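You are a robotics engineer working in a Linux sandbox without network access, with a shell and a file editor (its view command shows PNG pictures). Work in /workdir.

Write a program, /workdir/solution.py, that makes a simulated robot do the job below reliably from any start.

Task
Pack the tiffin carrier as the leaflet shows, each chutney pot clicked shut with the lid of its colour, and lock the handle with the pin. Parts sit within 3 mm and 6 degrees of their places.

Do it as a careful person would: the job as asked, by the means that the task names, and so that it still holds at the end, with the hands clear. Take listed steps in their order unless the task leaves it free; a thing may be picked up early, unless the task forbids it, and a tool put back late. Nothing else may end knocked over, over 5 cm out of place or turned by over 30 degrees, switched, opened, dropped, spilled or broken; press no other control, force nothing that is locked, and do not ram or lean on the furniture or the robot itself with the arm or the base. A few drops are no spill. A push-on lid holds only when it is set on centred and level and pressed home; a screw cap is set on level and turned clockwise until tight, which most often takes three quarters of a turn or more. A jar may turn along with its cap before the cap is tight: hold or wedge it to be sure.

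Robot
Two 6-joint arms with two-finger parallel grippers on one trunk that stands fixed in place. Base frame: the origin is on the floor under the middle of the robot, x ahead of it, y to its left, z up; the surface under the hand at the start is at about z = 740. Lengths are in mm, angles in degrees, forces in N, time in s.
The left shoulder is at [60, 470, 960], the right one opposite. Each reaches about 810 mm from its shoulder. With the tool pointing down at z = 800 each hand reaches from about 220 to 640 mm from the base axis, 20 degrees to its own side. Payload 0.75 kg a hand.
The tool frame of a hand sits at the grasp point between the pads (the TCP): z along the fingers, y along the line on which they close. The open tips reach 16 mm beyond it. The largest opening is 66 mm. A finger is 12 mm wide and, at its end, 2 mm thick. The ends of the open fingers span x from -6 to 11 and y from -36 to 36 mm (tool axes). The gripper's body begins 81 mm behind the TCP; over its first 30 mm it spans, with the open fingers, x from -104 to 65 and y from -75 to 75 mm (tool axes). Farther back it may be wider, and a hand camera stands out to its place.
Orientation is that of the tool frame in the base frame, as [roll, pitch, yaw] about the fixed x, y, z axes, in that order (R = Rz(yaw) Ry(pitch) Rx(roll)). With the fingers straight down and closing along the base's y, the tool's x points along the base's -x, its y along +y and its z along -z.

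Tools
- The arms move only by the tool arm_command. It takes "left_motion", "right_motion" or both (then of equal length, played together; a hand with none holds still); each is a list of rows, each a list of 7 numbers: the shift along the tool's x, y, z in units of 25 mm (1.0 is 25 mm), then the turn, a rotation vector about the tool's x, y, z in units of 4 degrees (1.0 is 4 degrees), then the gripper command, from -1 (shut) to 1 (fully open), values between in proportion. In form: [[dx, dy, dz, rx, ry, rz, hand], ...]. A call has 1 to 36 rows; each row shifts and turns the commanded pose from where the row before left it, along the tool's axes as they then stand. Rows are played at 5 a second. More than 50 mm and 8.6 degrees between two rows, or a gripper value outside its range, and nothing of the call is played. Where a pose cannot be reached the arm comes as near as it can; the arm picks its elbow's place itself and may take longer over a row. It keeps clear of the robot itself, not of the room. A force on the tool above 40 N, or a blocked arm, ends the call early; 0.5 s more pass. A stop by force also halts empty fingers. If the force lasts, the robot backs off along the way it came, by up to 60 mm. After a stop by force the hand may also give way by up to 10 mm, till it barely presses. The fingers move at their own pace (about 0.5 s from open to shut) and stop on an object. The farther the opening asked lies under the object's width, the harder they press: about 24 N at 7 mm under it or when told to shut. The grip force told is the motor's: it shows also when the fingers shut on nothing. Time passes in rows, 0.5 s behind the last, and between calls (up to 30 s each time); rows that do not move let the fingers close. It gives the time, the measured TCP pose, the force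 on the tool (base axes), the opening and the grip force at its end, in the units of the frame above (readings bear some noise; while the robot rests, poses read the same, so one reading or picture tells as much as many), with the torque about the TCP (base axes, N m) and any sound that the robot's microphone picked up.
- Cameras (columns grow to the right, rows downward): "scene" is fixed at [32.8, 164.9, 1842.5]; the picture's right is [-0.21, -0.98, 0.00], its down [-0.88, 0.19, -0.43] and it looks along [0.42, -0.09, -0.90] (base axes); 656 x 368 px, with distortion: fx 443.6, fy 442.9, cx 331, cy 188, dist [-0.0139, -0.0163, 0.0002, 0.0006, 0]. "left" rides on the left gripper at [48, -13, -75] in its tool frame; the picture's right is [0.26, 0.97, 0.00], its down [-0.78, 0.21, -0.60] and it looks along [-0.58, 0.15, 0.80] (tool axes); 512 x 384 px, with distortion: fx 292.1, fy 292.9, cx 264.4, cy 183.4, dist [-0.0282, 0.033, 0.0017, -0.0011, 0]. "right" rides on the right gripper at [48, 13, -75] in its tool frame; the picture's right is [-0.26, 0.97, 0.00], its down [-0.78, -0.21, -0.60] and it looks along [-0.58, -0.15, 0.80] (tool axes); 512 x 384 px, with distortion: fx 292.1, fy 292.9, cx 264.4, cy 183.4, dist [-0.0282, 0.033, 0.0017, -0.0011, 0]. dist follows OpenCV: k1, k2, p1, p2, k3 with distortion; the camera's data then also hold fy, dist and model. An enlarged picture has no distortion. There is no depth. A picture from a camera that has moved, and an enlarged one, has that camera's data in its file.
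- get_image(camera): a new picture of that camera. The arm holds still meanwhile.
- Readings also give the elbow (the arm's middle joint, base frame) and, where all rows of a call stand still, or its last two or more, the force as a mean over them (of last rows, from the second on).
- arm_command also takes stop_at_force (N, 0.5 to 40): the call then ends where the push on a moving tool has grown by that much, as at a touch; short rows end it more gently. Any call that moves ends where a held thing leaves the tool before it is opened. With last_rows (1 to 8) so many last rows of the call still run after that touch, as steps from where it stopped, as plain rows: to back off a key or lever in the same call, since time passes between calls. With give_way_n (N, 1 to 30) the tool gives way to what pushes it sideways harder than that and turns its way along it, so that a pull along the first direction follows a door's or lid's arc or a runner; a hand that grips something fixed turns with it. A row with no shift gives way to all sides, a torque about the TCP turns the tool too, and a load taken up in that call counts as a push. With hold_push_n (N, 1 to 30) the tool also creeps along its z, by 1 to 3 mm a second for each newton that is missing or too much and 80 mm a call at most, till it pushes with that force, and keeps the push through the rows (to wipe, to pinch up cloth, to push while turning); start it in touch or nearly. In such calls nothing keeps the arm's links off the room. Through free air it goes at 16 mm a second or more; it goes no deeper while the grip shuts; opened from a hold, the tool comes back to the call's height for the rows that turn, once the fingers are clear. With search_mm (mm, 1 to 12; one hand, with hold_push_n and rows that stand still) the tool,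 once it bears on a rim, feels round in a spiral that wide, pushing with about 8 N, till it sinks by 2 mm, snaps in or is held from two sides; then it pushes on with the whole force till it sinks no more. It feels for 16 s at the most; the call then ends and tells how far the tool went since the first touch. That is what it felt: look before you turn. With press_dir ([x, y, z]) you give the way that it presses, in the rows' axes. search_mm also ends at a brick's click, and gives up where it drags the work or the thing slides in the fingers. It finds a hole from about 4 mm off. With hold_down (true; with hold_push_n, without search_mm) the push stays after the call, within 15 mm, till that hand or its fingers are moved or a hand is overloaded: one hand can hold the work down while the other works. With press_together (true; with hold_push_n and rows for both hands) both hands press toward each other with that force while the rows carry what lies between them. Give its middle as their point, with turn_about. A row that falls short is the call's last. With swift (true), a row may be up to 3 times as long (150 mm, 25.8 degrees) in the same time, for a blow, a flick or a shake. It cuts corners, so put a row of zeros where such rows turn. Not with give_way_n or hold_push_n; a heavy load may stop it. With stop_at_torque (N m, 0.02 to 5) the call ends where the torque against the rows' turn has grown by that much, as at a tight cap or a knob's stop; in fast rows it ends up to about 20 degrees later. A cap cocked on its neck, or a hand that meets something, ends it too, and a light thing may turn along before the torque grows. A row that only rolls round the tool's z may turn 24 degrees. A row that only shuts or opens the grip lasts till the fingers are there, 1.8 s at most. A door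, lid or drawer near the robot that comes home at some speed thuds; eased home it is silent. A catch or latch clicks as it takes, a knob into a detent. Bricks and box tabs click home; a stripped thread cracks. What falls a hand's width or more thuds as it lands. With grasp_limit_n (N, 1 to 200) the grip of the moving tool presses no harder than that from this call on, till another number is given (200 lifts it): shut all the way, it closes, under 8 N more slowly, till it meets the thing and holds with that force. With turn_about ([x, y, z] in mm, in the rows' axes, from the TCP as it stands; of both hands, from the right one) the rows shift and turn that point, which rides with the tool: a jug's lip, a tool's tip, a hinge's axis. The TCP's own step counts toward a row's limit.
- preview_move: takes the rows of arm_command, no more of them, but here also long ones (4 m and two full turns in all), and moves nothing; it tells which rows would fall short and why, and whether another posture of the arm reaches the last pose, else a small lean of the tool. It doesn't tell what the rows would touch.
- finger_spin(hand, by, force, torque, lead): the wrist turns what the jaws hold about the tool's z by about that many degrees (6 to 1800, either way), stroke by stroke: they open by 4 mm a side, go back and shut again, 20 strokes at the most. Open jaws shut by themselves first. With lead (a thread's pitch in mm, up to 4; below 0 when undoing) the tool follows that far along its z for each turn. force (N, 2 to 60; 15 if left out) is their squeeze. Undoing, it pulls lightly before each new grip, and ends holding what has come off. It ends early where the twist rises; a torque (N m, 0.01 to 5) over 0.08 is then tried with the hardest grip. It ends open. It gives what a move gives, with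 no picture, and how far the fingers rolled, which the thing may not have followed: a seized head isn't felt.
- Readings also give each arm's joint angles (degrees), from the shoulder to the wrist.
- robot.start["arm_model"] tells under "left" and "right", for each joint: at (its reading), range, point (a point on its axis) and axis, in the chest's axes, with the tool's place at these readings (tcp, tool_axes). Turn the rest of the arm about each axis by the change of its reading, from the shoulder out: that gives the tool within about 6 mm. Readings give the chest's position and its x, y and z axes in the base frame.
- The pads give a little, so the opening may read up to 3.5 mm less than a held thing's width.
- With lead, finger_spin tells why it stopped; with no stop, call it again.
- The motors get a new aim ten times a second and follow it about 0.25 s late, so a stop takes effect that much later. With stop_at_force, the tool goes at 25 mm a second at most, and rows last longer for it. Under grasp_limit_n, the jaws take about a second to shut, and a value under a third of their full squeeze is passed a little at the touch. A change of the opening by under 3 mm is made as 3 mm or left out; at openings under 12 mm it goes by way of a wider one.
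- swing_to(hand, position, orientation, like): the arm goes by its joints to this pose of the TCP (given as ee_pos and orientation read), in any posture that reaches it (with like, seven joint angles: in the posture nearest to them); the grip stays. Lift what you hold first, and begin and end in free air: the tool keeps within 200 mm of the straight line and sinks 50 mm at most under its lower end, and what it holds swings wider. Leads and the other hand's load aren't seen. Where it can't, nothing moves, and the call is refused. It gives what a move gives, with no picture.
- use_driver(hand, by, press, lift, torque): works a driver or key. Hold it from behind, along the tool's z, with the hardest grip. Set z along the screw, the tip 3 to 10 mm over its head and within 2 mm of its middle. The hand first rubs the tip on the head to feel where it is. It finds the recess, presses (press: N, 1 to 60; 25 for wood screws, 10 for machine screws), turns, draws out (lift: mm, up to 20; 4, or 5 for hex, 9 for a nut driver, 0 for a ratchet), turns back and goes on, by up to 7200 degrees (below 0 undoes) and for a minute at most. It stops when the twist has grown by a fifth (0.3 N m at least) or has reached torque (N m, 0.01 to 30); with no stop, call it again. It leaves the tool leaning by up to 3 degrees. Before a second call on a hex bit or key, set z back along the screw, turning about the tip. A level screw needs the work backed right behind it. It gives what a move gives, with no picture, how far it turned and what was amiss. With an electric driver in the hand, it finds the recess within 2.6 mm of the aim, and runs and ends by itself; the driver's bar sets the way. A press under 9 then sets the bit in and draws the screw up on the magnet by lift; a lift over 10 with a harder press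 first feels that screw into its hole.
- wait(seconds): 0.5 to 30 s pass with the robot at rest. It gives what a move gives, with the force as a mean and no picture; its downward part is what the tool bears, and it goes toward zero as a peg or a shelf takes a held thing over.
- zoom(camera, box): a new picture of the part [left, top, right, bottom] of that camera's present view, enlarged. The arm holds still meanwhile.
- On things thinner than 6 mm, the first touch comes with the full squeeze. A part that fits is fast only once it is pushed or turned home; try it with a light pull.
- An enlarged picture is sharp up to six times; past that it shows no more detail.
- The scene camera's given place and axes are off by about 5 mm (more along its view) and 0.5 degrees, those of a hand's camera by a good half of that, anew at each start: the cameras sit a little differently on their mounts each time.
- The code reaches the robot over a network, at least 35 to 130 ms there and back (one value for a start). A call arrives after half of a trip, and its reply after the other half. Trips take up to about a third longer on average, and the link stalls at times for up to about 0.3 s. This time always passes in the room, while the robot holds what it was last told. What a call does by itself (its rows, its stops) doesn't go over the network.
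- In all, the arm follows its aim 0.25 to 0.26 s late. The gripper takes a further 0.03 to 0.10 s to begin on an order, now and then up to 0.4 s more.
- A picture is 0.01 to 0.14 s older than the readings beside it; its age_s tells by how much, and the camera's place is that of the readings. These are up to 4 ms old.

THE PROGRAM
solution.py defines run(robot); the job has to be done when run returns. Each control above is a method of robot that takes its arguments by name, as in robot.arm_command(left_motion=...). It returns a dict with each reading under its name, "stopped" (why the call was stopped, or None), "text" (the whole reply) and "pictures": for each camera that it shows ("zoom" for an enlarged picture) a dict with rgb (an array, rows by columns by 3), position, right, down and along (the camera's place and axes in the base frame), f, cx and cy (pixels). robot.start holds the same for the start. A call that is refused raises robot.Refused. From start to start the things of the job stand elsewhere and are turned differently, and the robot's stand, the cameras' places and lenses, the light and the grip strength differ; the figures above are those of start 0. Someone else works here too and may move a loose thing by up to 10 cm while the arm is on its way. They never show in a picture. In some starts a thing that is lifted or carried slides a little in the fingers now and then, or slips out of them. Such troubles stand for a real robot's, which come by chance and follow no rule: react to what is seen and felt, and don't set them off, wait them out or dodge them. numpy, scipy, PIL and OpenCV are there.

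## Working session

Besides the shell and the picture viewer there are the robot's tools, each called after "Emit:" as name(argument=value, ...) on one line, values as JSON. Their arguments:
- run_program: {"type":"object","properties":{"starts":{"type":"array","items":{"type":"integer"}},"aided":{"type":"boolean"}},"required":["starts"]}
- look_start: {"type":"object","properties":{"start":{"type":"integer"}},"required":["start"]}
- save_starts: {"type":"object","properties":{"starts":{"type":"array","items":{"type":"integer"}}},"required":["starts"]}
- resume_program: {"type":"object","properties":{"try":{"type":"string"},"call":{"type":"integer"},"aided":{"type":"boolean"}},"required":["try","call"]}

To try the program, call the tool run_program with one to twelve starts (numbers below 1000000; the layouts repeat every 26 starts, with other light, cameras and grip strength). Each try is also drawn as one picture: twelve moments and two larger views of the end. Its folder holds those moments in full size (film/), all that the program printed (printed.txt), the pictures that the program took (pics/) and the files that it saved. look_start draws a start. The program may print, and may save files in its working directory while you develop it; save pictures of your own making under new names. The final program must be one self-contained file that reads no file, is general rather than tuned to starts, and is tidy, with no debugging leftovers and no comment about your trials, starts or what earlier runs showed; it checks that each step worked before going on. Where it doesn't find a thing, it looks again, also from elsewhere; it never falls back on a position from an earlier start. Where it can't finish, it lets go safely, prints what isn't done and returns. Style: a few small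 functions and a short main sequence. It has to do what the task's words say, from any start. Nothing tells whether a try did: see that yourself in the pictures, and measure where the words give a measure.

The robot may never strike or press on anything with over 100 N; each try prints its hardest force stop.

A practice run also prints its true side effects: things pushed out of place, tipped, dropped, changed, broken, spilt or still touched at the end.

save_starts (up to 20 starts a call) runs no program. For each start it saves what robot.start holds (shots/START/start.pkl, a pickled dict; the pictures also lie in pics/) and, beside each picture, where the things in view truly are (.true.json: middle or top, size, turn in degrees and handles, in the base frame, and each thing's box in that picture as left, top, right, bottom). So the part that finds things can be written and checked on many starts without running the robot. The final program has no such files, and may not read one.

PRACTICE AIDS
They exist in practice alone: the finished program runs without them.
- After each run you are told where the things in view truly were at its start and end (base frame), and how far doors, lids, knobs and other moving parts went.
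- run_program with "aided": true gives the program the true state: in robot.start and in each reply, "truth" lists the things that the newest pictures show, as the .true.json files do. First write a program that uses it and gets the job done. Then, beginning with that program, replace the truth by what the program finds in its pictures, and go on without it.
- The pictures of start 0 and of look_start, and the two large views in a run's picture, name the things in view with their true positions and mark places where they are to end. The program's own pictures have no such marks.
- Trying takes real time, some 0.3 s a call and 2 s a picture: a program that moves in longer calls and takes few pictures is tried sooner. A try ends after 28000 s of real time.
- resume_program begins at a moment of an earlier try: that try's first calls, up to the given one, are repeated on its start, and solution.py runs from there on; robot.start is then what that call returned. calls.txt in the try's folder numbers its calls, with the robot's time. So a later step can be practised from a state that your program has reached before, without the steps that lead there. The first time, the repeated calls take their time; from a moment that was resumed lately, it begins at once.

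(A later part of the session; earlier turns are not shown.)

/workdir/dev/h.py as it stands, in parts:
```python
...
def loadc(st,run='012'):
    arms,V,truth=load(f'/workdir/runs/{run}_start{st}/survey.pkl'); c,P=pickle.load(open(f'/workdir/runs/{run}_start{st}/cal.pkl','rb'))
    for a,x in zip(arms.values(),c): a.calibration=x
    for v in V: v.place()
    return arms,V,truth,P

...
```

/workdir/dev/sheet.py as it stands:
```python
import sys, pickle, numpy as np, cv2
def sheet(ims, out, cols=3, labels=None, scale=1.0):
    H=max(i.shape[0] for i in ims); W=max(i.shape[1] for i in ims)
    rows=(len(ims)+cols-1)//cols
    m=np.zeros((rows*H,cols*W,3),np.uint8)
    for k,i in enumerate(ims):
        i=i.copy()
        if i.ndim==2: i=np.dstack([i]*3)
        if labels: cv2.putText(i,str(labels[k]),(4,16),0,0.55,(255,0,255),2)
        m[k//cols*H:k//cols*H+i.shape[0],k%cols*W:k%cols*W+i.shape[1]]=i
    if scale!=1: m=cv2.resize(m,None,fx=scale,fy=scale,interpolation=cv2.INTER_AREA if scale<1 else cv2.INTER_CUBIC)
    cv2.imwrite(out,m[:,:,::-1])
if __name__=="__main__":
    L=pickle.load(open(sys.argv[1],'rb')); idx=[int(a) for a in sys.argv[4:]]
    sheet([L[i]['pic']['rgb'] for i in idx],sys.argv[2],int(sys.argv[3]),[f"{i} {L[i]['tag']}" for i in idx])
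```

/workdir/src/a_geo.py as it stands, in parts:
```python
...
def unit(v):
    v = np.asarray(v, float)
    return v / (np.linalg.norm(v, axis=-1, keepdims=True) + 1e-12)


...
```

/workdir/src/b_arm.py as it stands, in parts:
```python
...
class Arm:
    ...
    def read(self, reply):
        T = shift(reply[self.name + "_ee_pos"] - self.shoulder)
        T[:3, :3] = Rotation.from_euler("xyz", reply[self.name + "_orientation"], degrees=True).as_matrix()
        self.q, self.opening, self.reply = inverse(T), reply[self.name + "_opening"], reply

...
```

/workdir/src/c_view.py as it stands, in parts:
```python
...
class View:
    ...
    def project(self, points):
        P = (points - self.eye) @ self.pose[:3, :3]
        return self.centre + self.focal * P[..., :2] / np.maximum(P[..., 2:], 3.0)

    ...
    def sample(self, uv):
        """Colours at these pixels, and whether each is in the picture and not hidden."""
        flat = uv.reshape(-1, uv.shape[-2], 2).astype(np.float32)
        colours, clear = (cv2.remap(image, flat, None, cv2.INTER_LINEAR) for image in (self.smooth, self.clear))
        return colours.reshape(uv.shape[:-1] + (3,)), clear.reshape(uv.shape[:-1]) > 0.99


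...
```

```bash
cd /workdir; ls; ls src dev runs; cat dev/build.sh; cat src/a_geo.py src/b_arm.py
```

```text
__pycache__
dev
pics
runs
shots
solution.py
src
start0
tmp
dev:
__pycache__
build.sh
c0.py
cal1.py
cal2.py
cal3.py
ed.py
h.py
kin.py
mot.py
o.py
plot.py
s1.py
sheet.py
sift1.py
t1.py
t2.py
t3.py
t4.py
t5.py
t6.py
x0.npy
x1.py
x2.py
x3.py
x4.py
x5.py
x6.py

runs:
001_start0
003_start0
004_start0
005_start0
005_start2
005_start7
006_start0
006_start3
007_start0
007_start3
008_start0
008_start3
009_start0
010_start0
011_start0
012_start0
012_start1
012_start10
012_start11
012_start2
012_start4
012_start5
012_start8

src:
a_geo.py
b_arm.py
c_view.py
d_shapes.py
e_fit.py
#!/bin/bash
# usage: build.sh file...  -> solution.py
cd /workdir; cat "$@" > solution.py; python3 -m py_compile solution.py
"""Packs the tiffin carrier as its leaflet shows and locks the handle with the pin.

Both arms first calibrate themselves on their own pictures. Every part is then found by fitting
its outline, taken with a grip planned for clearance, measured in the hand, set down and checked.
Lengths are in mm; a pose is a 4 x 4 matrix in the base frame.
"""
import itertools

import cv2
import numpy as np
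from scipy.spatial.transform import Rotation

X, Y, Z = np.eye(3)
TABLE = 740.0


class Trouble(Exception):
    """A step went wrong in a way that another attempt may mend."""


# ---------------------------------------------------------------- geometry

def unit(v):
    v = np.asarray(v, float)
    return v / (np.linalg.norm(v, axis=-1, keepdims=True) + 1e-12)


def shift(p):
    T = np.eye(4)
    T[:3, 3] = p
    return T


def turn(degrees):
    """The pose that turns by a rotation vector."""
    T = np.eye(4)
    T[:3, :3] = cv2.Rodrigues(np.radians(np.asarray(degrees, float)))[0]
    return T


def frame(p, z, x):
    """The pose at p with this z axis and its x axis as near to x as can be."""
    z = unit(z)
    y = unit(np.cross(z, x))
    T = shift(p)
    T[:3, :3] = np.column_stack([np.cross(y, z), y, z])
    return T


def inv(T):
    return np.linalg.inv(T)


def carry(T, points):
    return np.asarray(points, float) @ T[:3, :3].T + T[:3, 3]


def twist(T):
    """The rotation vector of a pose, in degrees."""
    return np.degrees(cv2.Rodrigues(np.ascontiguousarray(T[:3, :3]))[0].ravel())


def yaw_of(T):
    return np.degrees(np.arctan2(T[1, 0], T[0, 0]))


def upright(p, yaw=0.0):
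    return shift(p) @ turn(Z * yaw)


def blend(A, B, k):
    T = A @ turn(k * twist(inv(A) @ B))
    T[:3, 3] = A[:3, 3] + k * (B[:3, 3] - A[:3, 3])
    return T


def between(A, B, mm, degrees):
    """Poses on the straight way from A to B, B included, in steps no longer than given."""
    n = int(max(np.linalg.norm(B[:3, 3] - A[:3, 3]) / mm, np.linalg.norm(twist(inv(A) @ B)) / degrees)) + 1
    return [blend(A, B, k / n) for k in range(1, n + 1)]


def solve(residuals, x, sigma, scales, trust=0.25):
    """Robust Gauss-Newton steps from x, one for each scale, with a prior of this sigma about zero."""
    free = np.flatnonzero(sigma)
    x = np.array(x, float)
    for scale in scales:
        r = residuals(x)
        J = np.array([residuals(x + 1e-3 * step) - r for step in np.diag(sigma)[free]]).T * 1e3
        w = trust / (scale * (1 + (r / scale) ** 2)) ** 2
        H = J.T @ (J * w[:, None]) + np.eye(len(free))
        x[free] -= sigma[free] * np.linalg.solve(H, J.T @ (w * r) + x[free] / sigma[free])
    return x


# ---------------------------------------------------------------- arms

UPPER_ARM, FOREARM, HAND = np.array([59.55, 0.0, 300.0]), 300.0, 199.7
JOINT_LOW = np.array([-120.0, -80.0, 30.0, -125.0, 14.0, -168.0])
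JOINT_HIGH = np.array([120.0, 67.0, 168.0, 125.0, 121.0, 168.0])
DITHER = np.array([0.5, 1.2, -0.7, 0.7, 0.7, 0.7])
WIDEST = 66.0


def forward(q):
    """The tool's pose relative to the shoulder at these joint angles."""
    return (turn(Z * q[0]) @ turn(Y * q[1]) @ shift(UPPER_ARM) @ turn(Y * q[2]) @ shift(Z * FOREARM)
            @ turn(Z * q[3]) @ turn(Y * q[4]) @ turn(Z * q[5]) @ shift(Z * HAND))


def inverse(T):
    """The elbow-up joint angles for a tool pose relative to the shoulder; NaN where out of reach."""
    w = T[:3, 3] - HAND * T[:3, 2]
    upper, crank = np.linalg.norm(UPPER_ARM), np.arctan2(UPPER_ARM[0], UPPER_ARM[2])
    cos = (w @ w - upper ** 2 - FOREARM ** 2) / (2 * upper * FOREARM)
    if abs(cos) > 1:
        return np.full(6, np.nan)
    bend = np.arccos(cos)
    lift = np.arctan2(np.hypot(w[0], w[1]), w[2]) - np.arctan2(FOREARM * np.sin(bend), upper + FOREARM * cos)
    q = np.degrees([np.arctan2(w[1], w[0]), lift - crank, bend + crank])
    M = (turn(Z * q[0]) @ turn(Y * (q[1] + q[2]))).T @ T
    wrist = [np.arctan2(M[1, 2], M[0, 2]), np.arccos(np.clip(M[2, 2], -1, 1)), np.arctan2(M[2, 1], -M[2, 0])]
    return np.r_[q, np.degrees(wrist)]


def sag(q):
    """By how much gravity bends each soft joint beyond its command."""
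    upper, fore = np.sin(np.radians([q[1] + 11, q[1] + q[2]]))
    return np.array([0.0, 0.75 * upper + 0.75 * fore, 0.5 * fore, 0.0, 0.0, 0.0])


class Arm:
    """One arm with its calibration: joint offsets, camera mount, shoulder pose and focal length."""

    SIGMA = np.array([1, .7, .7, 2.5, 2.5, 2.5, .4, .4, .4, 3, 3, 4, .5, .5, 4, 4, 3, .003])

    def __init__(self, robot, name):
        self.robot, self.name = robot, name
        self.side = 1.0 if name == "left" else -1.0
        self.shoulder = np.array([60.0, 470.0 * self.side, 960.0])
        self.mount = frame([48, -13 * self.side, -75], [-0.58, 0.155 * self.side, 0.80], [0.259 * self.side, 0.966, 0])
        self.calibration = np.zeros(len(self.SIGMA))
        self.read(robot.start)
        self.command, self.bias, self.jaws = self.q.copy(), np.zeros(6), WIDEST

    def read(self, reply):
        T = shift(reply[self.name + "_ee_pos"] - self.shoulder)
        T[:3, :3] = Rotation.from_euler("xyz", reply[self.name + "_orientation"], degrees=True).as_matrix()
        self.q, self.opening, self.reply = inverse(T), reply[self.name + "_opening"], reply

    def base(self):
        return shift(self.shoulder + self.calibration[14:17]) @ turn([*self.calibration[12:14], 0])

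    def tool(self, q=None):
        """Where the tool truly is at these joint readings, by default the present ones."""
        return self.base() @ forward((self.q if q is None else q) + self.calibration[:6])

    def lens(self):
        """The camera's pose in the tool's frame."""
        return shift(self.calibration[9:12]) @ self.mount @ turn(self.calibration[6:9])

    def joints(self, T):
        """The joint readings at which the tool is truly at T, or None if it cannot get there."""
        q = inverse(inv(self.base()) @ T) - self.calibration[:6]
        return q if np.all((q > JOINT_LOW) & (q < JOINT_HIGH)) else None

    def send(self, commands, **options):
        """Plays these joint commands as rows; a call that ends early raises Trouble."""
        for start in range(0, len(commands), 36):
            part = commands[start:start + 36]
            poses = [forward(q) for q in [self.command] + part]
            steps = [inv(A) @ B for A, B in zip(poses, poses[1:])]
            rows = [[*map(float, S[:3, 3] / 25), *map(float, twist(S) / 4), 2 * self.jaws / WIDEST - 1] for S in steps]
            self.read(self.robot.arm_command(**{self.name + "_motion": rows}, **options))
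            self.command = part[-1]
            if self.reply["stopped"]:
                self.command, self.bias = self.q.copy(), np.zeros(6)
                raise Trouble(f"the {self.name} arm stopped: {self.reply['stopped']}")

    def aim_for(self, q):
        return q - sag(q) + self.bias

    def travel(self, q, mm=35.0):
        """Moves by the joints to the readings q."""
        goal = self.aim_for(q)
        ends = [forward(self.command + (goal - self.command) * k) for k in np.linspace(0, 1, 13)]
        steps = [inv(A) @ B for A, B in zip(ends, ends[1:])]
        n = int(12 * max(max(np.linalg.norm(S[:3, 3]) / mm, np.linalg.norm(twist(S)) / 7) for S in steps)) + 1
        self.send([self.command + (goal - self.command) * k / n for k in range(1, n + 1)] + [goal])

    def resync(self):
        """Sets the robot's commanded pose anew, so that it and the one kept here agree."""
        T, s = forward(self.command), -self.side
        like = np.insert(self.command * [s, 1, 1, s, 1, s], 2, 0.0)
        try:
            self.read(self.robot.swing_to(
                hand=self.name, position=(T[:3, 3] + self.shoulder).tolist(), like=like.tolist(),
                orientation=Rotation.from_matrix(T[:3, :3]).as_euler("xyz", degrees=True).tolist()))
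        except self.robot.Refused:
            pass

    def aimed(self, eye, target, spin):
        """The tool pose that puts the camera at eye with target in the clear part of its picture."""
        radial = unit(np.cross(Z, np.subtract(eye, self.shoulder)))
        camera = frame(eye, np.subtract(target, eye), radial) @ turn(Z * spin) @ turn(X * -10)
        return camera @ inv(self.lens())
```

```bash
cd /workdir; cat src/c_view.py src/d_shapes.py
```

```text
# ---------------------------------------------------------------- pictures

def finger_corners(opening):
    """The corners of each finger's hull, in the tool's frame."""
    rings = [(16.5, -4.5, 8.5, 0, 2), (-29, -22, 23, 4, 22), (-47, -28, 28, 7, 27), (-57, -22, 22, 8, 27)]
    return [np.array([[x, side * (opening / 2 + y), z] for z, x0, x1, y0, y1 in rings for x in (x0, x1) for y in (y0, y1)])
            for side in (1, -1)]


class View:
    """A picture of a hand camera, with the arm's readings at that moment."""

    def __init__(self, arm, picture):
        self.arm, self.q, self.rgb = arm, arm.q.copy(), picture["rgb"]
        self.f, self.centre = picture["f"], np.array([picture["cx"], picture["cy"]])
        self.smooth = cv2.GaussianBlur(self.rgb.astype(np.float32), (0, 0), 0.7)
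        self.clear = np.ones(self.rgb.shape[:2], np.float32)
        self.place()
        for corners in finger_corners(arm.opening):
            self.cover(carry(arm.tool(), corners), 1.5)

    def place(self):
        """Works out where the camera was, by the arm's present calibration."""
        self.pose = self.arm.tool(self.q) @ self.arm.lens()
        self.eye, self.focal = self.pose[:3, 3], self.f * (1 + self.arm.calibration[17])

    def project(self, points):
        P = (points - self.eye) @ self.pose[:3, :3]
        return self.centre + self.focal * P[..., :2] / np.maximum(P[..., 2:], 3.0)

    def pixel(self, point):
        """The size of a pixel at this point."""
        return max((point - self.eye) @ self.pose[:3, 2], 3.0) / self.focal

    def cover(self, points, margin):
        """Marks the part of the picture that a convex body hides."""
        pad = margin * np.vstack([np.eye(3), -np.eye(3)])
        hull = cv2.convexHull(self.project((points[:, None] + pad).reshape(-1, 3)).astype(np.int32))
        cv2.fillConvexPoly(self.clear, hull, 0.0)

    def sample(self, uv):
        """Colours at these pixels, and whether each is in the picture and not hidden."""
        flat = uv.reshape(-1, uv.shape[-2], 2).astype(np.float32)
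        colours, clear = (cv2.remap(image, flat, None, cv2.INTER_LINEAR) for image in (self.smooth, self.clear))
        return colours.reshape(uv.shape[:-1] + (3,)), clear.reshape(uv.shape[:-1]) > 0.99


def match_features(views):
    """Pairs of like features in two views: both views' numbers and both normalised image points."""
    sift = cv2.SIFT_create(900, contrastThreshold=0.015, enable_precise_upscale=True)
    found, pairs = [], []
    for view in views:
        mask = cv2.erode(view.clear, np.ones((15, 15))).astype(np.uint8)
        keys, marks = sift.detectAndCompute(cv2.cvtColor(view.rgb, cv2.COLOR_RGB2GRAY), mask)
        if len(keys) > 5:
            rays = (np.array([key.pt for key in keys]) - view.centre) / view.f
            found.append((views.index(view), rays, np.sqrt(marks / marks.sum(1, keepdims=True))))
    for (i, rays_i, marks_i), (j, rays_j, marks_j) in itertools.combinations(found, 2):
        cost = 1 - marks_i @ marks_j.T
        best, two = cost.argmin(1), np.partition(cost, 1, axis=1)
        good = (two[:, 0] < 0.55 * two[:, 1]) & (cost.argmin(0)[best] == np.arange(len(best)))
        if good.sum() >= 5:
            pairs.append(np.column_stack([np.tile([i, j], (good.sum(), 1)), rays_i[good], rays_j[best[good]]]))
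    return np.vstack(pairs)


def feature_rays(views, pairs):
    """For both ends of each pair: the camera's rotation, its place and the ray to the feature."""
    poses, zooms = np.array([view.pose for view in views]), np.array([view.focal / view.f for view in views])
    for end in (0, 1):
        k = pairs[:, end].astype(int)
        rays = np.column_stack([pairs[:, 2 + 2 * end:4 + 2 * end] / zooms[k, None], np.ones(len(k))])
        yield poses[k, :3, :3], poses[k, :3, 3], np.einsum("nij,nj->ni", poses[k, :3, :3], rays)


def epipolar_misses(views, pairs):
    """By how many pixels the two rays of each pair miss each other."""
    (Ra, pa, a), (Rb, pb, b) = feature_rays(views, pairs)
    na, nb = np.cross(pb - pa, a), np.cross(pb - pa, b)
    slopes = np.hstack([np.einsum("nji,nj->ni", Rb, na)[:, :2], np.einsum("nji,nj->ni", Ra, nb)[:, :2]])
    return views[0].f * np.sum(na * b, 1) / np.linalg.norm(slopes, axis=1)


def calibrate(arms, views, misses, scales, more=()):
    """Fits both arms' calibrations, and more unknowns of these sigmas, so that misses(unknowns) vanish."""
    def residuals(x):
        for arm, c in zip(arms, x[:36].reshape(2, 18)):
            arm.calibration = c.copy()
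        for view in views:
            view.place()
        return misses(x[36:])

    start = np.concatenate([arm.calibration for arm in arms] + [np.zeros(len(more))])
    x = solve(residuals, start, np.r_[Arm.SIGMA, Arm.SIGMA, more], scales)
    residuals(x)
    return x[36:]


# ---------------------------------------------------------------- the parts' shapes

def disc(radius, z, n=72, x=0.0):
    a = np.arange(n) * 2 * np.pi / n
    return np.column_stack([x + radius * np.cos(a), radius * np.sin(a), np.full(n, float(z))])


def can(radius, z0, z1, n=48):
    return np.vstack([disc(radius, z0, n), disc(radius, z1, n)])


def rod(radius, x0, x1, z=0.0):
    return can(radius, x0, x1, 32)[:, [2, 0, 1]] + Z * z


def box(xs, ys, zs):
    return np.array(list(itertools.product(xs, ys, zs)), float)


def ball(radius, n=400):
    z, a = np.linspace(-1, 1, n), np.arange(n) * np.pi * (3 - 5 ** 0.5)
    return radius * np.column_stack([np.sqrt(1 - z * z) * np.cos(a), np.sqrt(1 - z * z) * np.sin(a), z])


def likeness(colours, cue):
    """From 0 to 1: how much these colours look like a part with this cue, and not like the table."""
    logs = np.log(colours + 4)
    a, b = logs[..., 0] - logs[..., 1], logs[..., 1] - logs[..., 2]
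    ramp = lambda v, low, high: np.clip((v - low) / (high - low), 0, 1)
    if cue == "green":
        return ramp(-a, 0.05, 0.3) * ramp(b, -0.02, 0.1)
    if cue == "red":
        return ramp(1.3 * a - b, 0.15, 0.55)
    if cue == "food":
        return ramp(b - 1.3 * a, 0.08, 0.3) * ramp(a, -0.15, -0.05)
    if cue == "black":
        return ramp(-logs[..., 0], -5.0, -4.3) * ramp(-a - b, -0.6, -0.3)
    return ramp(-a - b, -0.6, -0.15)


class Shape:
    """A rigid part as convex pieces, each with the colour cue of its outline ("any": just an edge).

    The first piece's cue and its middle height serve to find the part. rest is the height of its origin
    above the table, period the turn after which it looks the same, freedom the sigma of its pose as
    it lies about, and slack how far its true outline strays from the model.
    """

    def __init__(self, name, pieces, rest=0.0, period=0, freedom=(8, 8, 5, 0, 0, 0), slack=0.15):
        self.name, self.pieces, self.rest, self.period = name, pieces, rest, period
        self.freedom, self.slack = np.array(freedom, float), slack
        self.corners = np.vstack([points for points, _ in pieces])
        self.middle = (self.corners.min(0) + self.corners.max(0)) / 2
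        self.size = np.linalg.norm(self.corners - self.middle, axis=1).max()


RIM, RIM_HEIGHT, TIN_FLOOR, PITCH = 61.5, 48.0, 3.0, 40.4
POST, POST_TOP, HOLE_HEIGHT = 67.5, 174.3, 159.5
TURNING = (8, 8, 3, 0, 0, 6)
TIN_PIECES = [(disc(RIM, RIM_HEIGHT, 96), "steel")] + [
    (box([62 * sx, 75 * sx], [8.2 * sy, 10.7 * sy], [44]), "steel") for sx in (1, -1) for sy in (1, -1)]
POSTS = [(np.vstack([box([s * (POST - 1.25), s * (POST + 1.25)], [-7, 7], [130, 166.3]),
                     box([s * (POST - 1), s * (POST + 1)], [-2.4, 2.4], [POST_TOP])]), "any") for s in (1, -1)]

TIN = Shape("tin", TIN_PIECES, period=180, freedom=TURNING)
INSIDES = {
    "ribbed tin": Shape("ribs", [(box([-48, 48], [15 * s, 17 * s], [18]), "any") for s in (1, -1)]),
    "three-well tin": Shape("wells", [(disc(r, 11, 48, x), "any") for x in (-38, 0, 38) for r in (17, 19)]),
    "quartered tin": Shape("dividers", [(box([-56, 56], [-1, 1], [25]), "any"), (box([-1, 1], [-56, 56], [25]), "any")])}
BASE = Shape("carrier", [(disc(72, 4, 96), "steel")])
LID = Shape("tiffin lid", [(disc(62, 8.5, 96), "steel"), (can(15, 8.5, 19), "black")], freedom=(8, 8, 3, 0, 0, 0))
HANDLE = Shape("handle", [(box([-78, 78], [-14, 14], [2.5]), "steel"), (np.vstack([rod(9, -33.5, 33.5, 44), rod(7.5, -35, 35, 44)]), "black")],
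               rest=20, period=180, freedom=TURNING)
PIN = Shape("pin", [(np.vstack([rod(9, -100.5, -81.5), rod(7.5, -102, -80)]), "black"), (rod(3, -78, 77), "any")],
            rest=23.5, period=360, freedom=TURNING)
ROLL = Shape("cheela roll", [(rod(12.8, -34.5, 34.5), "food")], rest=12.8, period=180, freedom=(8, 8, 5, 0, 6, 8), slack=0.4)
LADDOO = Shape("laddoo", [(ball(16.6), "food")], rest=16.5, slack=0.4)
POTS = {colour: Shape(colour + " pot", [(can(16, 0, 27), colour)]) for colour in ("green", "red")}
CAPS = {colour: Shape(colour + " lid", [(can(17.7, 0, 9), colour)]) for colour in ("green", "red")}
```

```bash
cd /workdir; cat src/e_fit.py dev/s1.py dev/h.py dev/t6.py
```

```text
# ---------------------------------------------------------------- finding and fitting

def outline(view, points, T):
    """Points along a convex piece's outline in a view, with their pixels and outward normals."""
    uv = view.project(carry(T, points))
    k = cv2.convexHull(uv.astype(np.float32), returnPoints=False)[:, 0]
    k = np.r_[k, k[0]]
    sides = np.diff(uv[k], axis=0)
    run = np.r_[0, np.cumsum(np.linalg.norm(sides, axis=1))]
    n = int(np.clip(run[-1] / 4, 12, 100))
    at = (np.arange(n) + 0.5) * run[-1] / n
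    P = np.column_stack([np.interp(at, run, points[k, axis]) for axis in range(3)])
    along = unit(sides[np.minimum(np.searchsorted(run, at, "right"), len(sides)) - 1])
    return P, view.project(carry(T, P)), np.column_stack([along[:, 1], -along[:, 0]])


def edge_marks(view, shape, T, reach):
    """For each outline point in sight: the point, the edge's pixel, the normal, the edge's offset in mm
    and whether there is a likely edge within reach at all."""
    mm = view.pixel(carry(T, shape.middle))
    span = max(reach / mm, 1.5)
    step = max(0.5, span / 24)
    wide = max(4, round(0.5 / mm / step))
    s = np.arange(-round(span / step) - wide, round(span / step) + wide + 1) * step
    marks = [np.zeros((0, 9))]
    for points, cue in shape.pieces:
        P, uv, normal = outline(view, points, T)
        colours, clear = view.sample(uv[:, None] + normal[:, None] * s[:, None])
        pair = lambda a, k: (a[:, wide - k:len(s) - wide - k], a[:, wide + k:len(s) - wide + k])
        strength = np.linalg.norm(np.subtract(*pair(colours, 1)), axis=2)
        if cue == "any":
            likely = np.linalg.norm(np.subtract(*pair(np.log(colours + 20), 3)), axis=2) / 0.3
        else:
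            likely = np.subtract(*pair(likeness(colours, cue), wide)) / 0.7
        likely = np.clip(likely, 0, 1) * np.logical_and(*pair(clear, wide))
        k = np.argmax((np.sqrt(strength) * likely * np.exp(-(s[wide:-wide] / span) ** 2))[:, 1:-1], 1) + 1
        rows = np.arange(len(k))
        low, peak, high = (strength[rows, k + d] for d in (-1, 0, 1))
        offset = s[wide:-wide][k] + step * np.clip((low - high) / np.minimum(2 * (low - 2 * peak + high), -1e-3), -1, 1)
        found = likely[rows, k] > 0.3
        if cue != "any" or reach <= 2:
            marks.append(np.column_stack([P, uv + normal * offset[:, None], normal, offset * mm, found])[clear[:, len(s) // 2]])
    return np.vstack(marks)


def mark_misses(view, T, marks):
    """By how many pixels the outline at pose T misses these edge marks."""
    return np.sum((view.project(carry(T, marks[:, :3])) - marks[:, 3:5]) * marks[:, 5:7], axis=1)


def nudge(T, x, about):
    return about @ shift(x[:3]) @ turn(x[3:]) @ inv(about) @ T


def views_of(views, shape, T, most=8):
    """Those views that show this place best."""
    point = carry(T, shape.middle)
    seen = [view for view in views if view.sample(view.project(point[None]))[1][0]]
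    return sorted(seen, key=lambda view: view.pixel(point) / unit(view.eye - point)[2] ** 2)[:most]


def support(views, shape, T):
    """The share of the outline in sight that has an edge right on it; 0 if too little is in sight."""
    hits = []
    for view in views:
        near = 2 * shape.slack + max(0.25, 0.7 * view.pixel(carry(T, shape.middle)))
        marks = edge_marks(view, shape, T, min(2.0, 2 * near))
        hits += list(marks[:, 8] * (abs(marks[:, 7]) < near))
    return np.mean(hits) if len(hits) >= 15 else 0.0


def fit(views, shape, T, sigma=None, about=None, reach=8.0):
    """The pose near T at which the shape's outline lies on the pictures' edges, and its support.

    sigma tells how free the pose is along and about the axes of the frame about (by default the part's own).
    """
    sigma = shape.freedom if sigma is None else np.array(sigma, float)
    about = T if about is None else about
    x = np.zeros(6)
    for reach in np.geomspace(reach, 1.0, 6) if views else ():
        now = nudge(T, x, about)
        seen = [(view, view.pixel(carry(now, shape.middle)), edge_marks(view, shape, now, reach)) for view in views]
        seen = [(view, mm, marks[marks[:, 8] > 0]) for view, mm, marks in seen]

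        def misses(x):
            moved = nudge(T, x, about)
            return np.concatenate([mark_misses(view, moved, marks) * mm / np.hypot(shape.slack, 0.4 * mm)
                                   for view, mm, marks in seen])

        x = solve(misses, x, sigma, [1.5 * reach] * 2, trust=0.3 * reach)
    return nudge(T, x, about), support(views, shape, nudge(T, x, about))


def plan_view(views, cue, xs, ys, z):
    """The mean likeness, over the views, of each point of a level grid."""
    grid = np.dstack([*np.meshgrid(xs, ys, indexing="ij"), np.full((len(xs), len(ys)), z)]).astype(np.float32)
    total, weight = np.zeros((2,) + grid.shape[:2], np.float32)
    for view in views:
        colours, clear = view.sample(view.project(grid))
        w = clear * unit(view.eye - grid)[..., 2] ** 8
        total += w * likeness(colours, cue)
        weight += w
    return total / (weight + 1e-3)


def stencil(shape, yaw, step):
    """A filter that answers to the shape's outline from above: plus just inside it, minus just outside."""
    cue, half = shape.pieces[0][1], int((np.linalg.norm(shape.corners[:, :2], axis=1).max() + 8) / step)
    cover = np.zeros((16 * half + 8,) * 2, np.uint8)
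    for points, _ in shape.pieces:
        if abs(points[:, 2].mean() - shape.pieces[0][0][:, 2].mean()) < 5:
            flat = carry(turn(Z * yaw), points)[:, 1::-1] * 8 / step + 8 * half + 4
            cv2.fillConvexPoly(cover, cv2.convexHull(flat.astype(np.int32)), 255)
    cover = cv2.resize(cover.astype(np.float32), (2 * half + 1,) * 2, interpolation=cv2.INTER_AREA)
    kernel = cv2.GaussianBlur(cover, (0, 0), 1.0 / step) - cv2.GaussianBlur(cover, (0, 0), 4.0 / step)
    return 2 * kernel / abs(kernel).sum()


def find(views, shape, low, high, count, z=None):
    """Up to count fitted poses of the shape between these corners of the table, each with its support."""
    step, z = 2.0, TABLE + shape.rest if z is None else z
    xs, ys = (np.arange(a - shape.size, b + shape.size, step) for a, b in zip(low, high))
    image = plan_view(views, shape.pieces[0][1], xs, ys, z + shape.pieces[0][0][:, 2].mean())
    best, yaws = np.zeros((2,) + image.shape, np.float32)
    for yaw in np.arange(0, max(shape.period, 1), 150 / shape.size):
        answer = cv2.filter2D(image, -1, stencil(shape, yaw, step), borderType=cv2.BORDER_REPLICATE)
        yaws[answer > best], best = yaw, np.maximum(best, answer)
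    found = []
    for _ in range(count):
        i, j = np.unravel_index(best.argmax(), best.shape)
        T = upright([xs[i], ys[j], z], yaws[i, j])
        found.append(fit(views_of(views, shape, T), shape, T, reach=6.0))
        cv2.circle(best, (int(j), int(i)), int(0.8 * shape.size / step), 0.0, -1)
    return sorted(found, key=lambda pair: -pair[1])

import pickle
SURVEY = [(-50, 25, 50, -10, 110, -100), (-10, 15, 95, -60, 90, -60), (-65, 10, 80, 10, 90, -50), (-65, 5, 90, 15, 85, -15), (-65, 10, 90, 50, 80, 50), (-65, 5, 105, 65, 45, 100), (-65, -5, 100, 35, 45, 115), (-55, 35, 55, 40, 95, 140), (-55, 35, 45, 50, 90, 135), (15, 25, 65, 15, 105, 130), (25, 0, 100, -5, 65, 100), (45, -20, 115, -15, 105, 65), (45, -10, 125, -55, 85, -20), (25, -10, 120, -60, 65, -30), (40, -5, 115, -60, 75, -80), (25, 25, 70, -55, 70, -110)]
PARK=(20,-35,120,0,90,0)
def run(robot):
    L,R=Arm(robot,"left"),Arm(robot,"right"); out=[]
    m=lambda A,q: np.array(q,float)*[A.side,1,1,A.side,1,A.side]
    R.resync(); R.travel(m(R,PARK)); L.resync()
    for A in (L,R):
        for q in SURVEY:
            A.travel(m(A,q))
            z=robot.zoom(camera=A.name,box=[0,0,512,384])
            out.append(dict(arm=A.name,q=A.q.copy(),cmd=A.command.copy(),opening=A.opening,pic=z["pictures"]["zoom"],truth=z.get("truth")))
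        A.travel(m(A,PARK))
    z=robot.zoom(camera="scene",box=[0,0,656,368])
    pickle.dump(dict(views=out,scene=z["pictures"]["zoom"],truth=z.get("truth"),start={k:v for k,v in robot.start.items() if k!="pictures"}),open("survey.pkl","wb"))
# development helpers
import sys,pickle,time,glob,os; sys.path.insert(0,'/workdir/dev')
for _f in sorted(glob.glob('/workdir/src/[a-y]_*.py')): exec(compile(open(_f).read(),_f,'exec'))
from sheet import sheet
np.set_printoptions(suppress=True,precision=2,linewidth=220)
def load(path):
    D=pickle.load(open(path,'rb'))
    class R: start=D['start']
    arms={h:Arm(R,h) for h in('left','right')}; views=[]; truth={}
    for e in D['views']:
        A=arms[e['arm']]; A.q=e['q']; A.opening=e['opening']; views.append(View(A,e['pic']))
        for t in e['truth'] or []: truth[(t['name'],tuple(t['centre']))]=t
    return arms,views,list(truth.values())
def ortho(v,T,w,h,s,grid=10,img=None):
    Xg,Yg=np.meshgrid(np.arange(-w*s,w*s)/s,-np.arange(-h*s,h*s)/s); uv=v.project(carry(T,np.dstack([Xg,Yg,0*Xg]))).astype(np.float32)
    im=cv2.remap(v.rgb if img is None else img,uv[...,0],uv[...,1],cv2.INTER_CUBIC)
    return gridded(im,w,h,s,grid) if grid else im
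def gridded(im,w,h,s,grid):
    im=np.ascontiguousarray(im.astype(np.uint8)); ov=im.copy()
    for k in range(-int(w//grid),int(w//grid)+1):
        x=int(round((k*grid+w)*s)); cv2.line(ov,(x,0),(x,im.shape[0]),(0,255,255) if k else (255,0,0)); cv2.putText(im,str(k*grid),(x+1,im.shape[0]-4),0,0.35,(255,255,0))
    for k in range(-int(h//grid),int(h//grid)+1):
        y=int(round((h-k*grid)*s)); cv2.line(ov,(0,y),(im.shape[1],y),(0,255,255) if k else (255,0,0)); cv2.putText(im,str(k*grid),(1,y-2),0,0.35,(255,255,0))
    return cv2.addWeighted(im,0.7,ov,0.3,0)
def loadc(st,run='012'):
    arms,V,truth=load(f'/workdir/runs/{run}_start{st}/survey.pkl'); c,P=pickle.load(open(f'/workdir/runs/{run}_start{st}/cal.pkl','rb'))
    for a,x in zip(arms.values(),c): a.calibration=x
    for v in V: v.place()
    return arms,V,truth,P

def draw(v,things,scale=1,crop=None):
    im=cv2.resize(v.rgb,None,fx=scale,fy=scale,interpolation=cv2.INTER_CUBIC) if scale!=1 else v.rgb.copy()
    for sh,T in things:
        m=edge_marks(v,sh,T,2.0); near=2*sh.slack+max(.25,.7*v.pixel(carry(T,sh.middle)))
        for a,r in zip(v.project(carry(T,m[:,:3])),m):
            cv2.circle(im,tuple(np.round(((a+.5)*scale-.5)*16).astype(int)),16,(0,255,255) if r[8] and abs(r[7])<near else (255,0,255),-1,cv2.LINE_AA,4)
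    return im
exec(open('/workdir/dev/h.py').read())
NAMES={'tin':('ribbed tin','three well tin','quartered tin'),'carrier':('tiffin carrier',),'handle':('carrying handle',),'green pot':('green chutney pot',),'red pot':('red chutney pot',)}
for st in map(int,sys.argv[1:]):
    arms,V,truth,P=loadc(st); print('start',st)
    for sh,n in ((TIN,5),(BASE,2),(LID,2),(HANDLE,2),(PIN,2),(ROLL,6),(LADDOO,8),(POTS['green'],5),(CAPS['green'],5),(POTS['red'],3),(CAPS['red'],3)):
        t=time.time(); F=find(V,sh,(240,-450),(800,700),n); o=[]
        for T,s in F:
            c=carry(T,sh.middle); tr=[a for a in truth if a['name'] in NAMES.get(sh.name,(sh.name,)) and np.linalg.norm(np.array(a['centre'][:2])-c[:2])<15]
            if tr:
                a=tr[0]; o.append(f"[{s:.2f} {c[0]-a['centre'][0]:.1f},{c[1]-a['centre'][1]:.1f},{T[2,3]-(sh.rest if sh.rest<19 else 0)-a['foot_top_z'][0]:.1f}"+(f" y{(yaw_of(T)-a['yaw']+90)%180-90:.1f}]" if sh.period else "]"))
            else: o.append(f"{s:.2f}"+(f"({c[0]:.0f},{c[1]:.0f},{T[2,3]:.1f})" if s>0.55 else ""))
        print(' ',sh.name,f'{time.time()-t:.1f}s',' '.join(o))
```

View /workdir/start0/pics/000_scene.png

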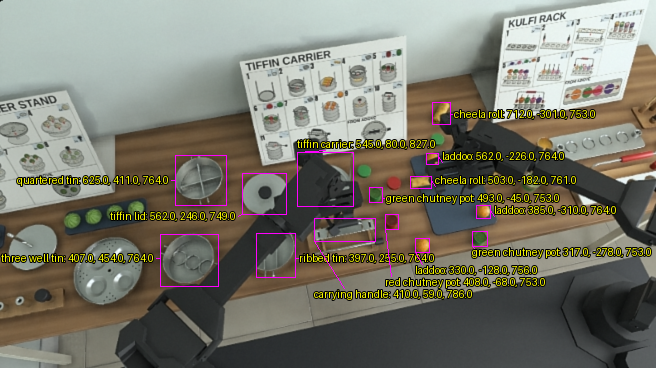

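```bash
cd /workdir; cat dev/t3.py dev/t5.py dev/sheet.py; ls tmp | head -80; ls runs/012_start0 runs/012_start0/pics | head -20; ls shots
```

```text
exec(open('/workdir/dev/h.py').read())
ims=[]
for st in (0,1,2,4,5,8,10,11):
    arms,V,truth=load(f'runs/012_start{st}/survey.pkl'); A=list(arms.values()); t=time.time()
    P=match_features(V); t1=time.time()-t
    calibrate(A,V,P,[24,16,12,8,6,4,3,2,1.5,1,.7,.5,.5,.5])
    r=epipolar_misses(V,P,{a:a.calibration for a in A}); cross=(P[:,0]<16)&(P[:,1]>=16)
    print(st,len(P),(abs(r)<1).mean().round(2),(abs(r[cross])<1).sum(),round(t1,1),round(time.time()-t,1)); print(' ',A[0].calibration); print(' ',A[1].calibration)
    pickle.dump(([a.calibration for a in A],P),open(f'runs/012_start{st}/cal.pkl','wb'))
    Xg,Yg=np.meshgrid(np.arange(760,-640,-1.6),np.arange(920,180,-1.6)); G=np.dstack([Yg,Xg,0*Xg+750]); S=[]
    for v in V:
        c,ok=v.sample(v.project(G)); d=unit(v.pose()[:3,3]-G)[...,2]; c[~ok|(d<0.6)]=np.nan; S.append(c)
    ims.append(np.nan_to_num(np.nanmedian(S,0)).astype(np.uint8))
sheet(ims,'tmp/a.png',2)
exec(open('/workdir/dev/h.py').read())
def cloud(V,P):
    cal={v.arm:v.arm.calibration for v in V}; r=epipolar_misses(V,P,cal); P=P[abs(r)<0.6]
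    (Ra,pa,a),(Rb,pb,b)=feature_rays(V,P,cal); a,b=unit(a),unit(b); n=np.cross(a,b); s=np.sum(np.cross(pb-pa,b)*n,1)/np.sum(n*n,1)
    return (pa+a*s[:,None])[(np.linalg.norm(n,axis=1)>0.15)&(s>100)]
ims=[]
for st in (0,1,4,8):
    arms,V,truth,P=loadc(st); C=cloud(V,P)
    im=np.full((420+200,800,3),255,np.uint8)
    for p in C:
        if p[2]>730:
            c=cv2.applyColorMap(np.uint8([[np.clip((p[2]-740),0,255)]]),cv2.COLORMAP_JET)[0,0][::-1].tolist()
            cv2.circle(im,(int(400-p[1]/2),int(500-p[0]/2)),1,c,-1)
        if abs(p[1]-130)<250: cv2.circle(im,(int(p[0]*.7),int(615-(p[2]-730)*.7)),1,(0,0,0),-1)
    ims.append(im)
    c=[t for t in truth if t['name']=='tiffin carrier'][0]['centre']
    S=C[(C[:,0]>c[0]+90)&(C[:,0]<c[0]+260)&(abs(C[:,1]-c[1])<200)&(C[:,2]>770)]
    for k in (20,8,3,2,1):
        w=np.linalg.lstsq(np.c_[np.ones(len(S)),S[:,1],S[:,2]-740],S[:,0],rcond=None)[0]; S=S[abs(np.c_[np.ones(len(S)),S[:,1],S[:,2]-740]@w-S[:,0])<k]
    print(st,c,len(C),len(S),w.round(3).tolist(),S.min(0),S.max(0))
sheet(ims,'tmp/a.png',2)
import sys, pickle, numpy as np, cv2
def sheet(ims, out, cols=3, labels=None, scale=1.0):
    H=max(i.shape[0] for i in ims); W=max(i.shape[1] for i in ims)
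    rows=(len(ims)+cols-1)//cols
    m=np.zeros((rows*H,cols*W,3),np.uint8)
    for k,i in enumerate(ims):
        i=i.copy()
        if i.ndim==2: i=np.dstack([i]*3)
        if labels: cv2.putText(i,str(labels[k]),(4,16),0,0.55,(255,0,255),2)
        m[k//cols*H:k//cols*H+i.shape[0],k%cols*W:k%cols*W+i.shape[1]]=i
    if scale!=1: m=cv2.resize(m,None,fx=scale,fy=scale,interpolation=cv2.INTER_AREA if scale<1 else cv2.INTER_CUBIC)
    cv2.imwrite(out,m[:,:,::-1])
if __name__=="__main__":
    L=pickle.load(open(sys.argv[1],'rb')); idx=[int(a) for a in sys.argv[4:]]
    sheet([L[i]['pic']['rgb'] for i in idx],sys.argv[2],int(sys.argv[3]),[f"{i} {L[i]['tag']}" for i in idx])
a.png
b.png
c.png
m0.png
m1.png
mont.py
t.py
runs/012_start0:
cal.pkl
calls.txt
film
film.png
pics
printed.txt
solution.py
survey.pkl

runs/012_start0/pics:
000_left.json
000_left.png
000_right.json
000_right.png
000_scene.json
000_scene.png
006_zoom.json
006_zoom.png
009_zoom.json
0
1
10
11
12
2
3
4
5
6
7
8
9
```

```bash
cd /workdir; cat > dev/t7.py <<'E'
exec(open('/workdir/dev/h.py').read())
def mosaic(V,x0,x1,y0,y1,z,s):
    Xg,Yg=np.meshgrid(np.arange(y1,y0,-s),np.arange(x1,x0,-s)); G=np.dstack([Yg,Xg,0*Xg+z]); S=[]
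    for v in V:
        c,ok=v.sample(v.project(G)); d=unit(v.eye-G)[...,2]; c[~ok|(d<0.65)]=np.nan; S.append(c)
    return np.nan_to_num(np.nanmedian(S,0)).astype(np.uint8)
if __name__=='__main__':
    ims=[]
    for st in map(int,sys.argv[1:]):
        arms,V,truth,P=loadc(st); ims.append(mosaic(V,200,860,-520,720,755,1.0))
    sheet(ims,'tmp/a.png',1)
E
python3 dev/t7.py 0 4 2>&1 | grep -v -i warn
```

```text
  return np.nan_to_num(np.nanmedian(S,0)).astype(np.uint8)
```

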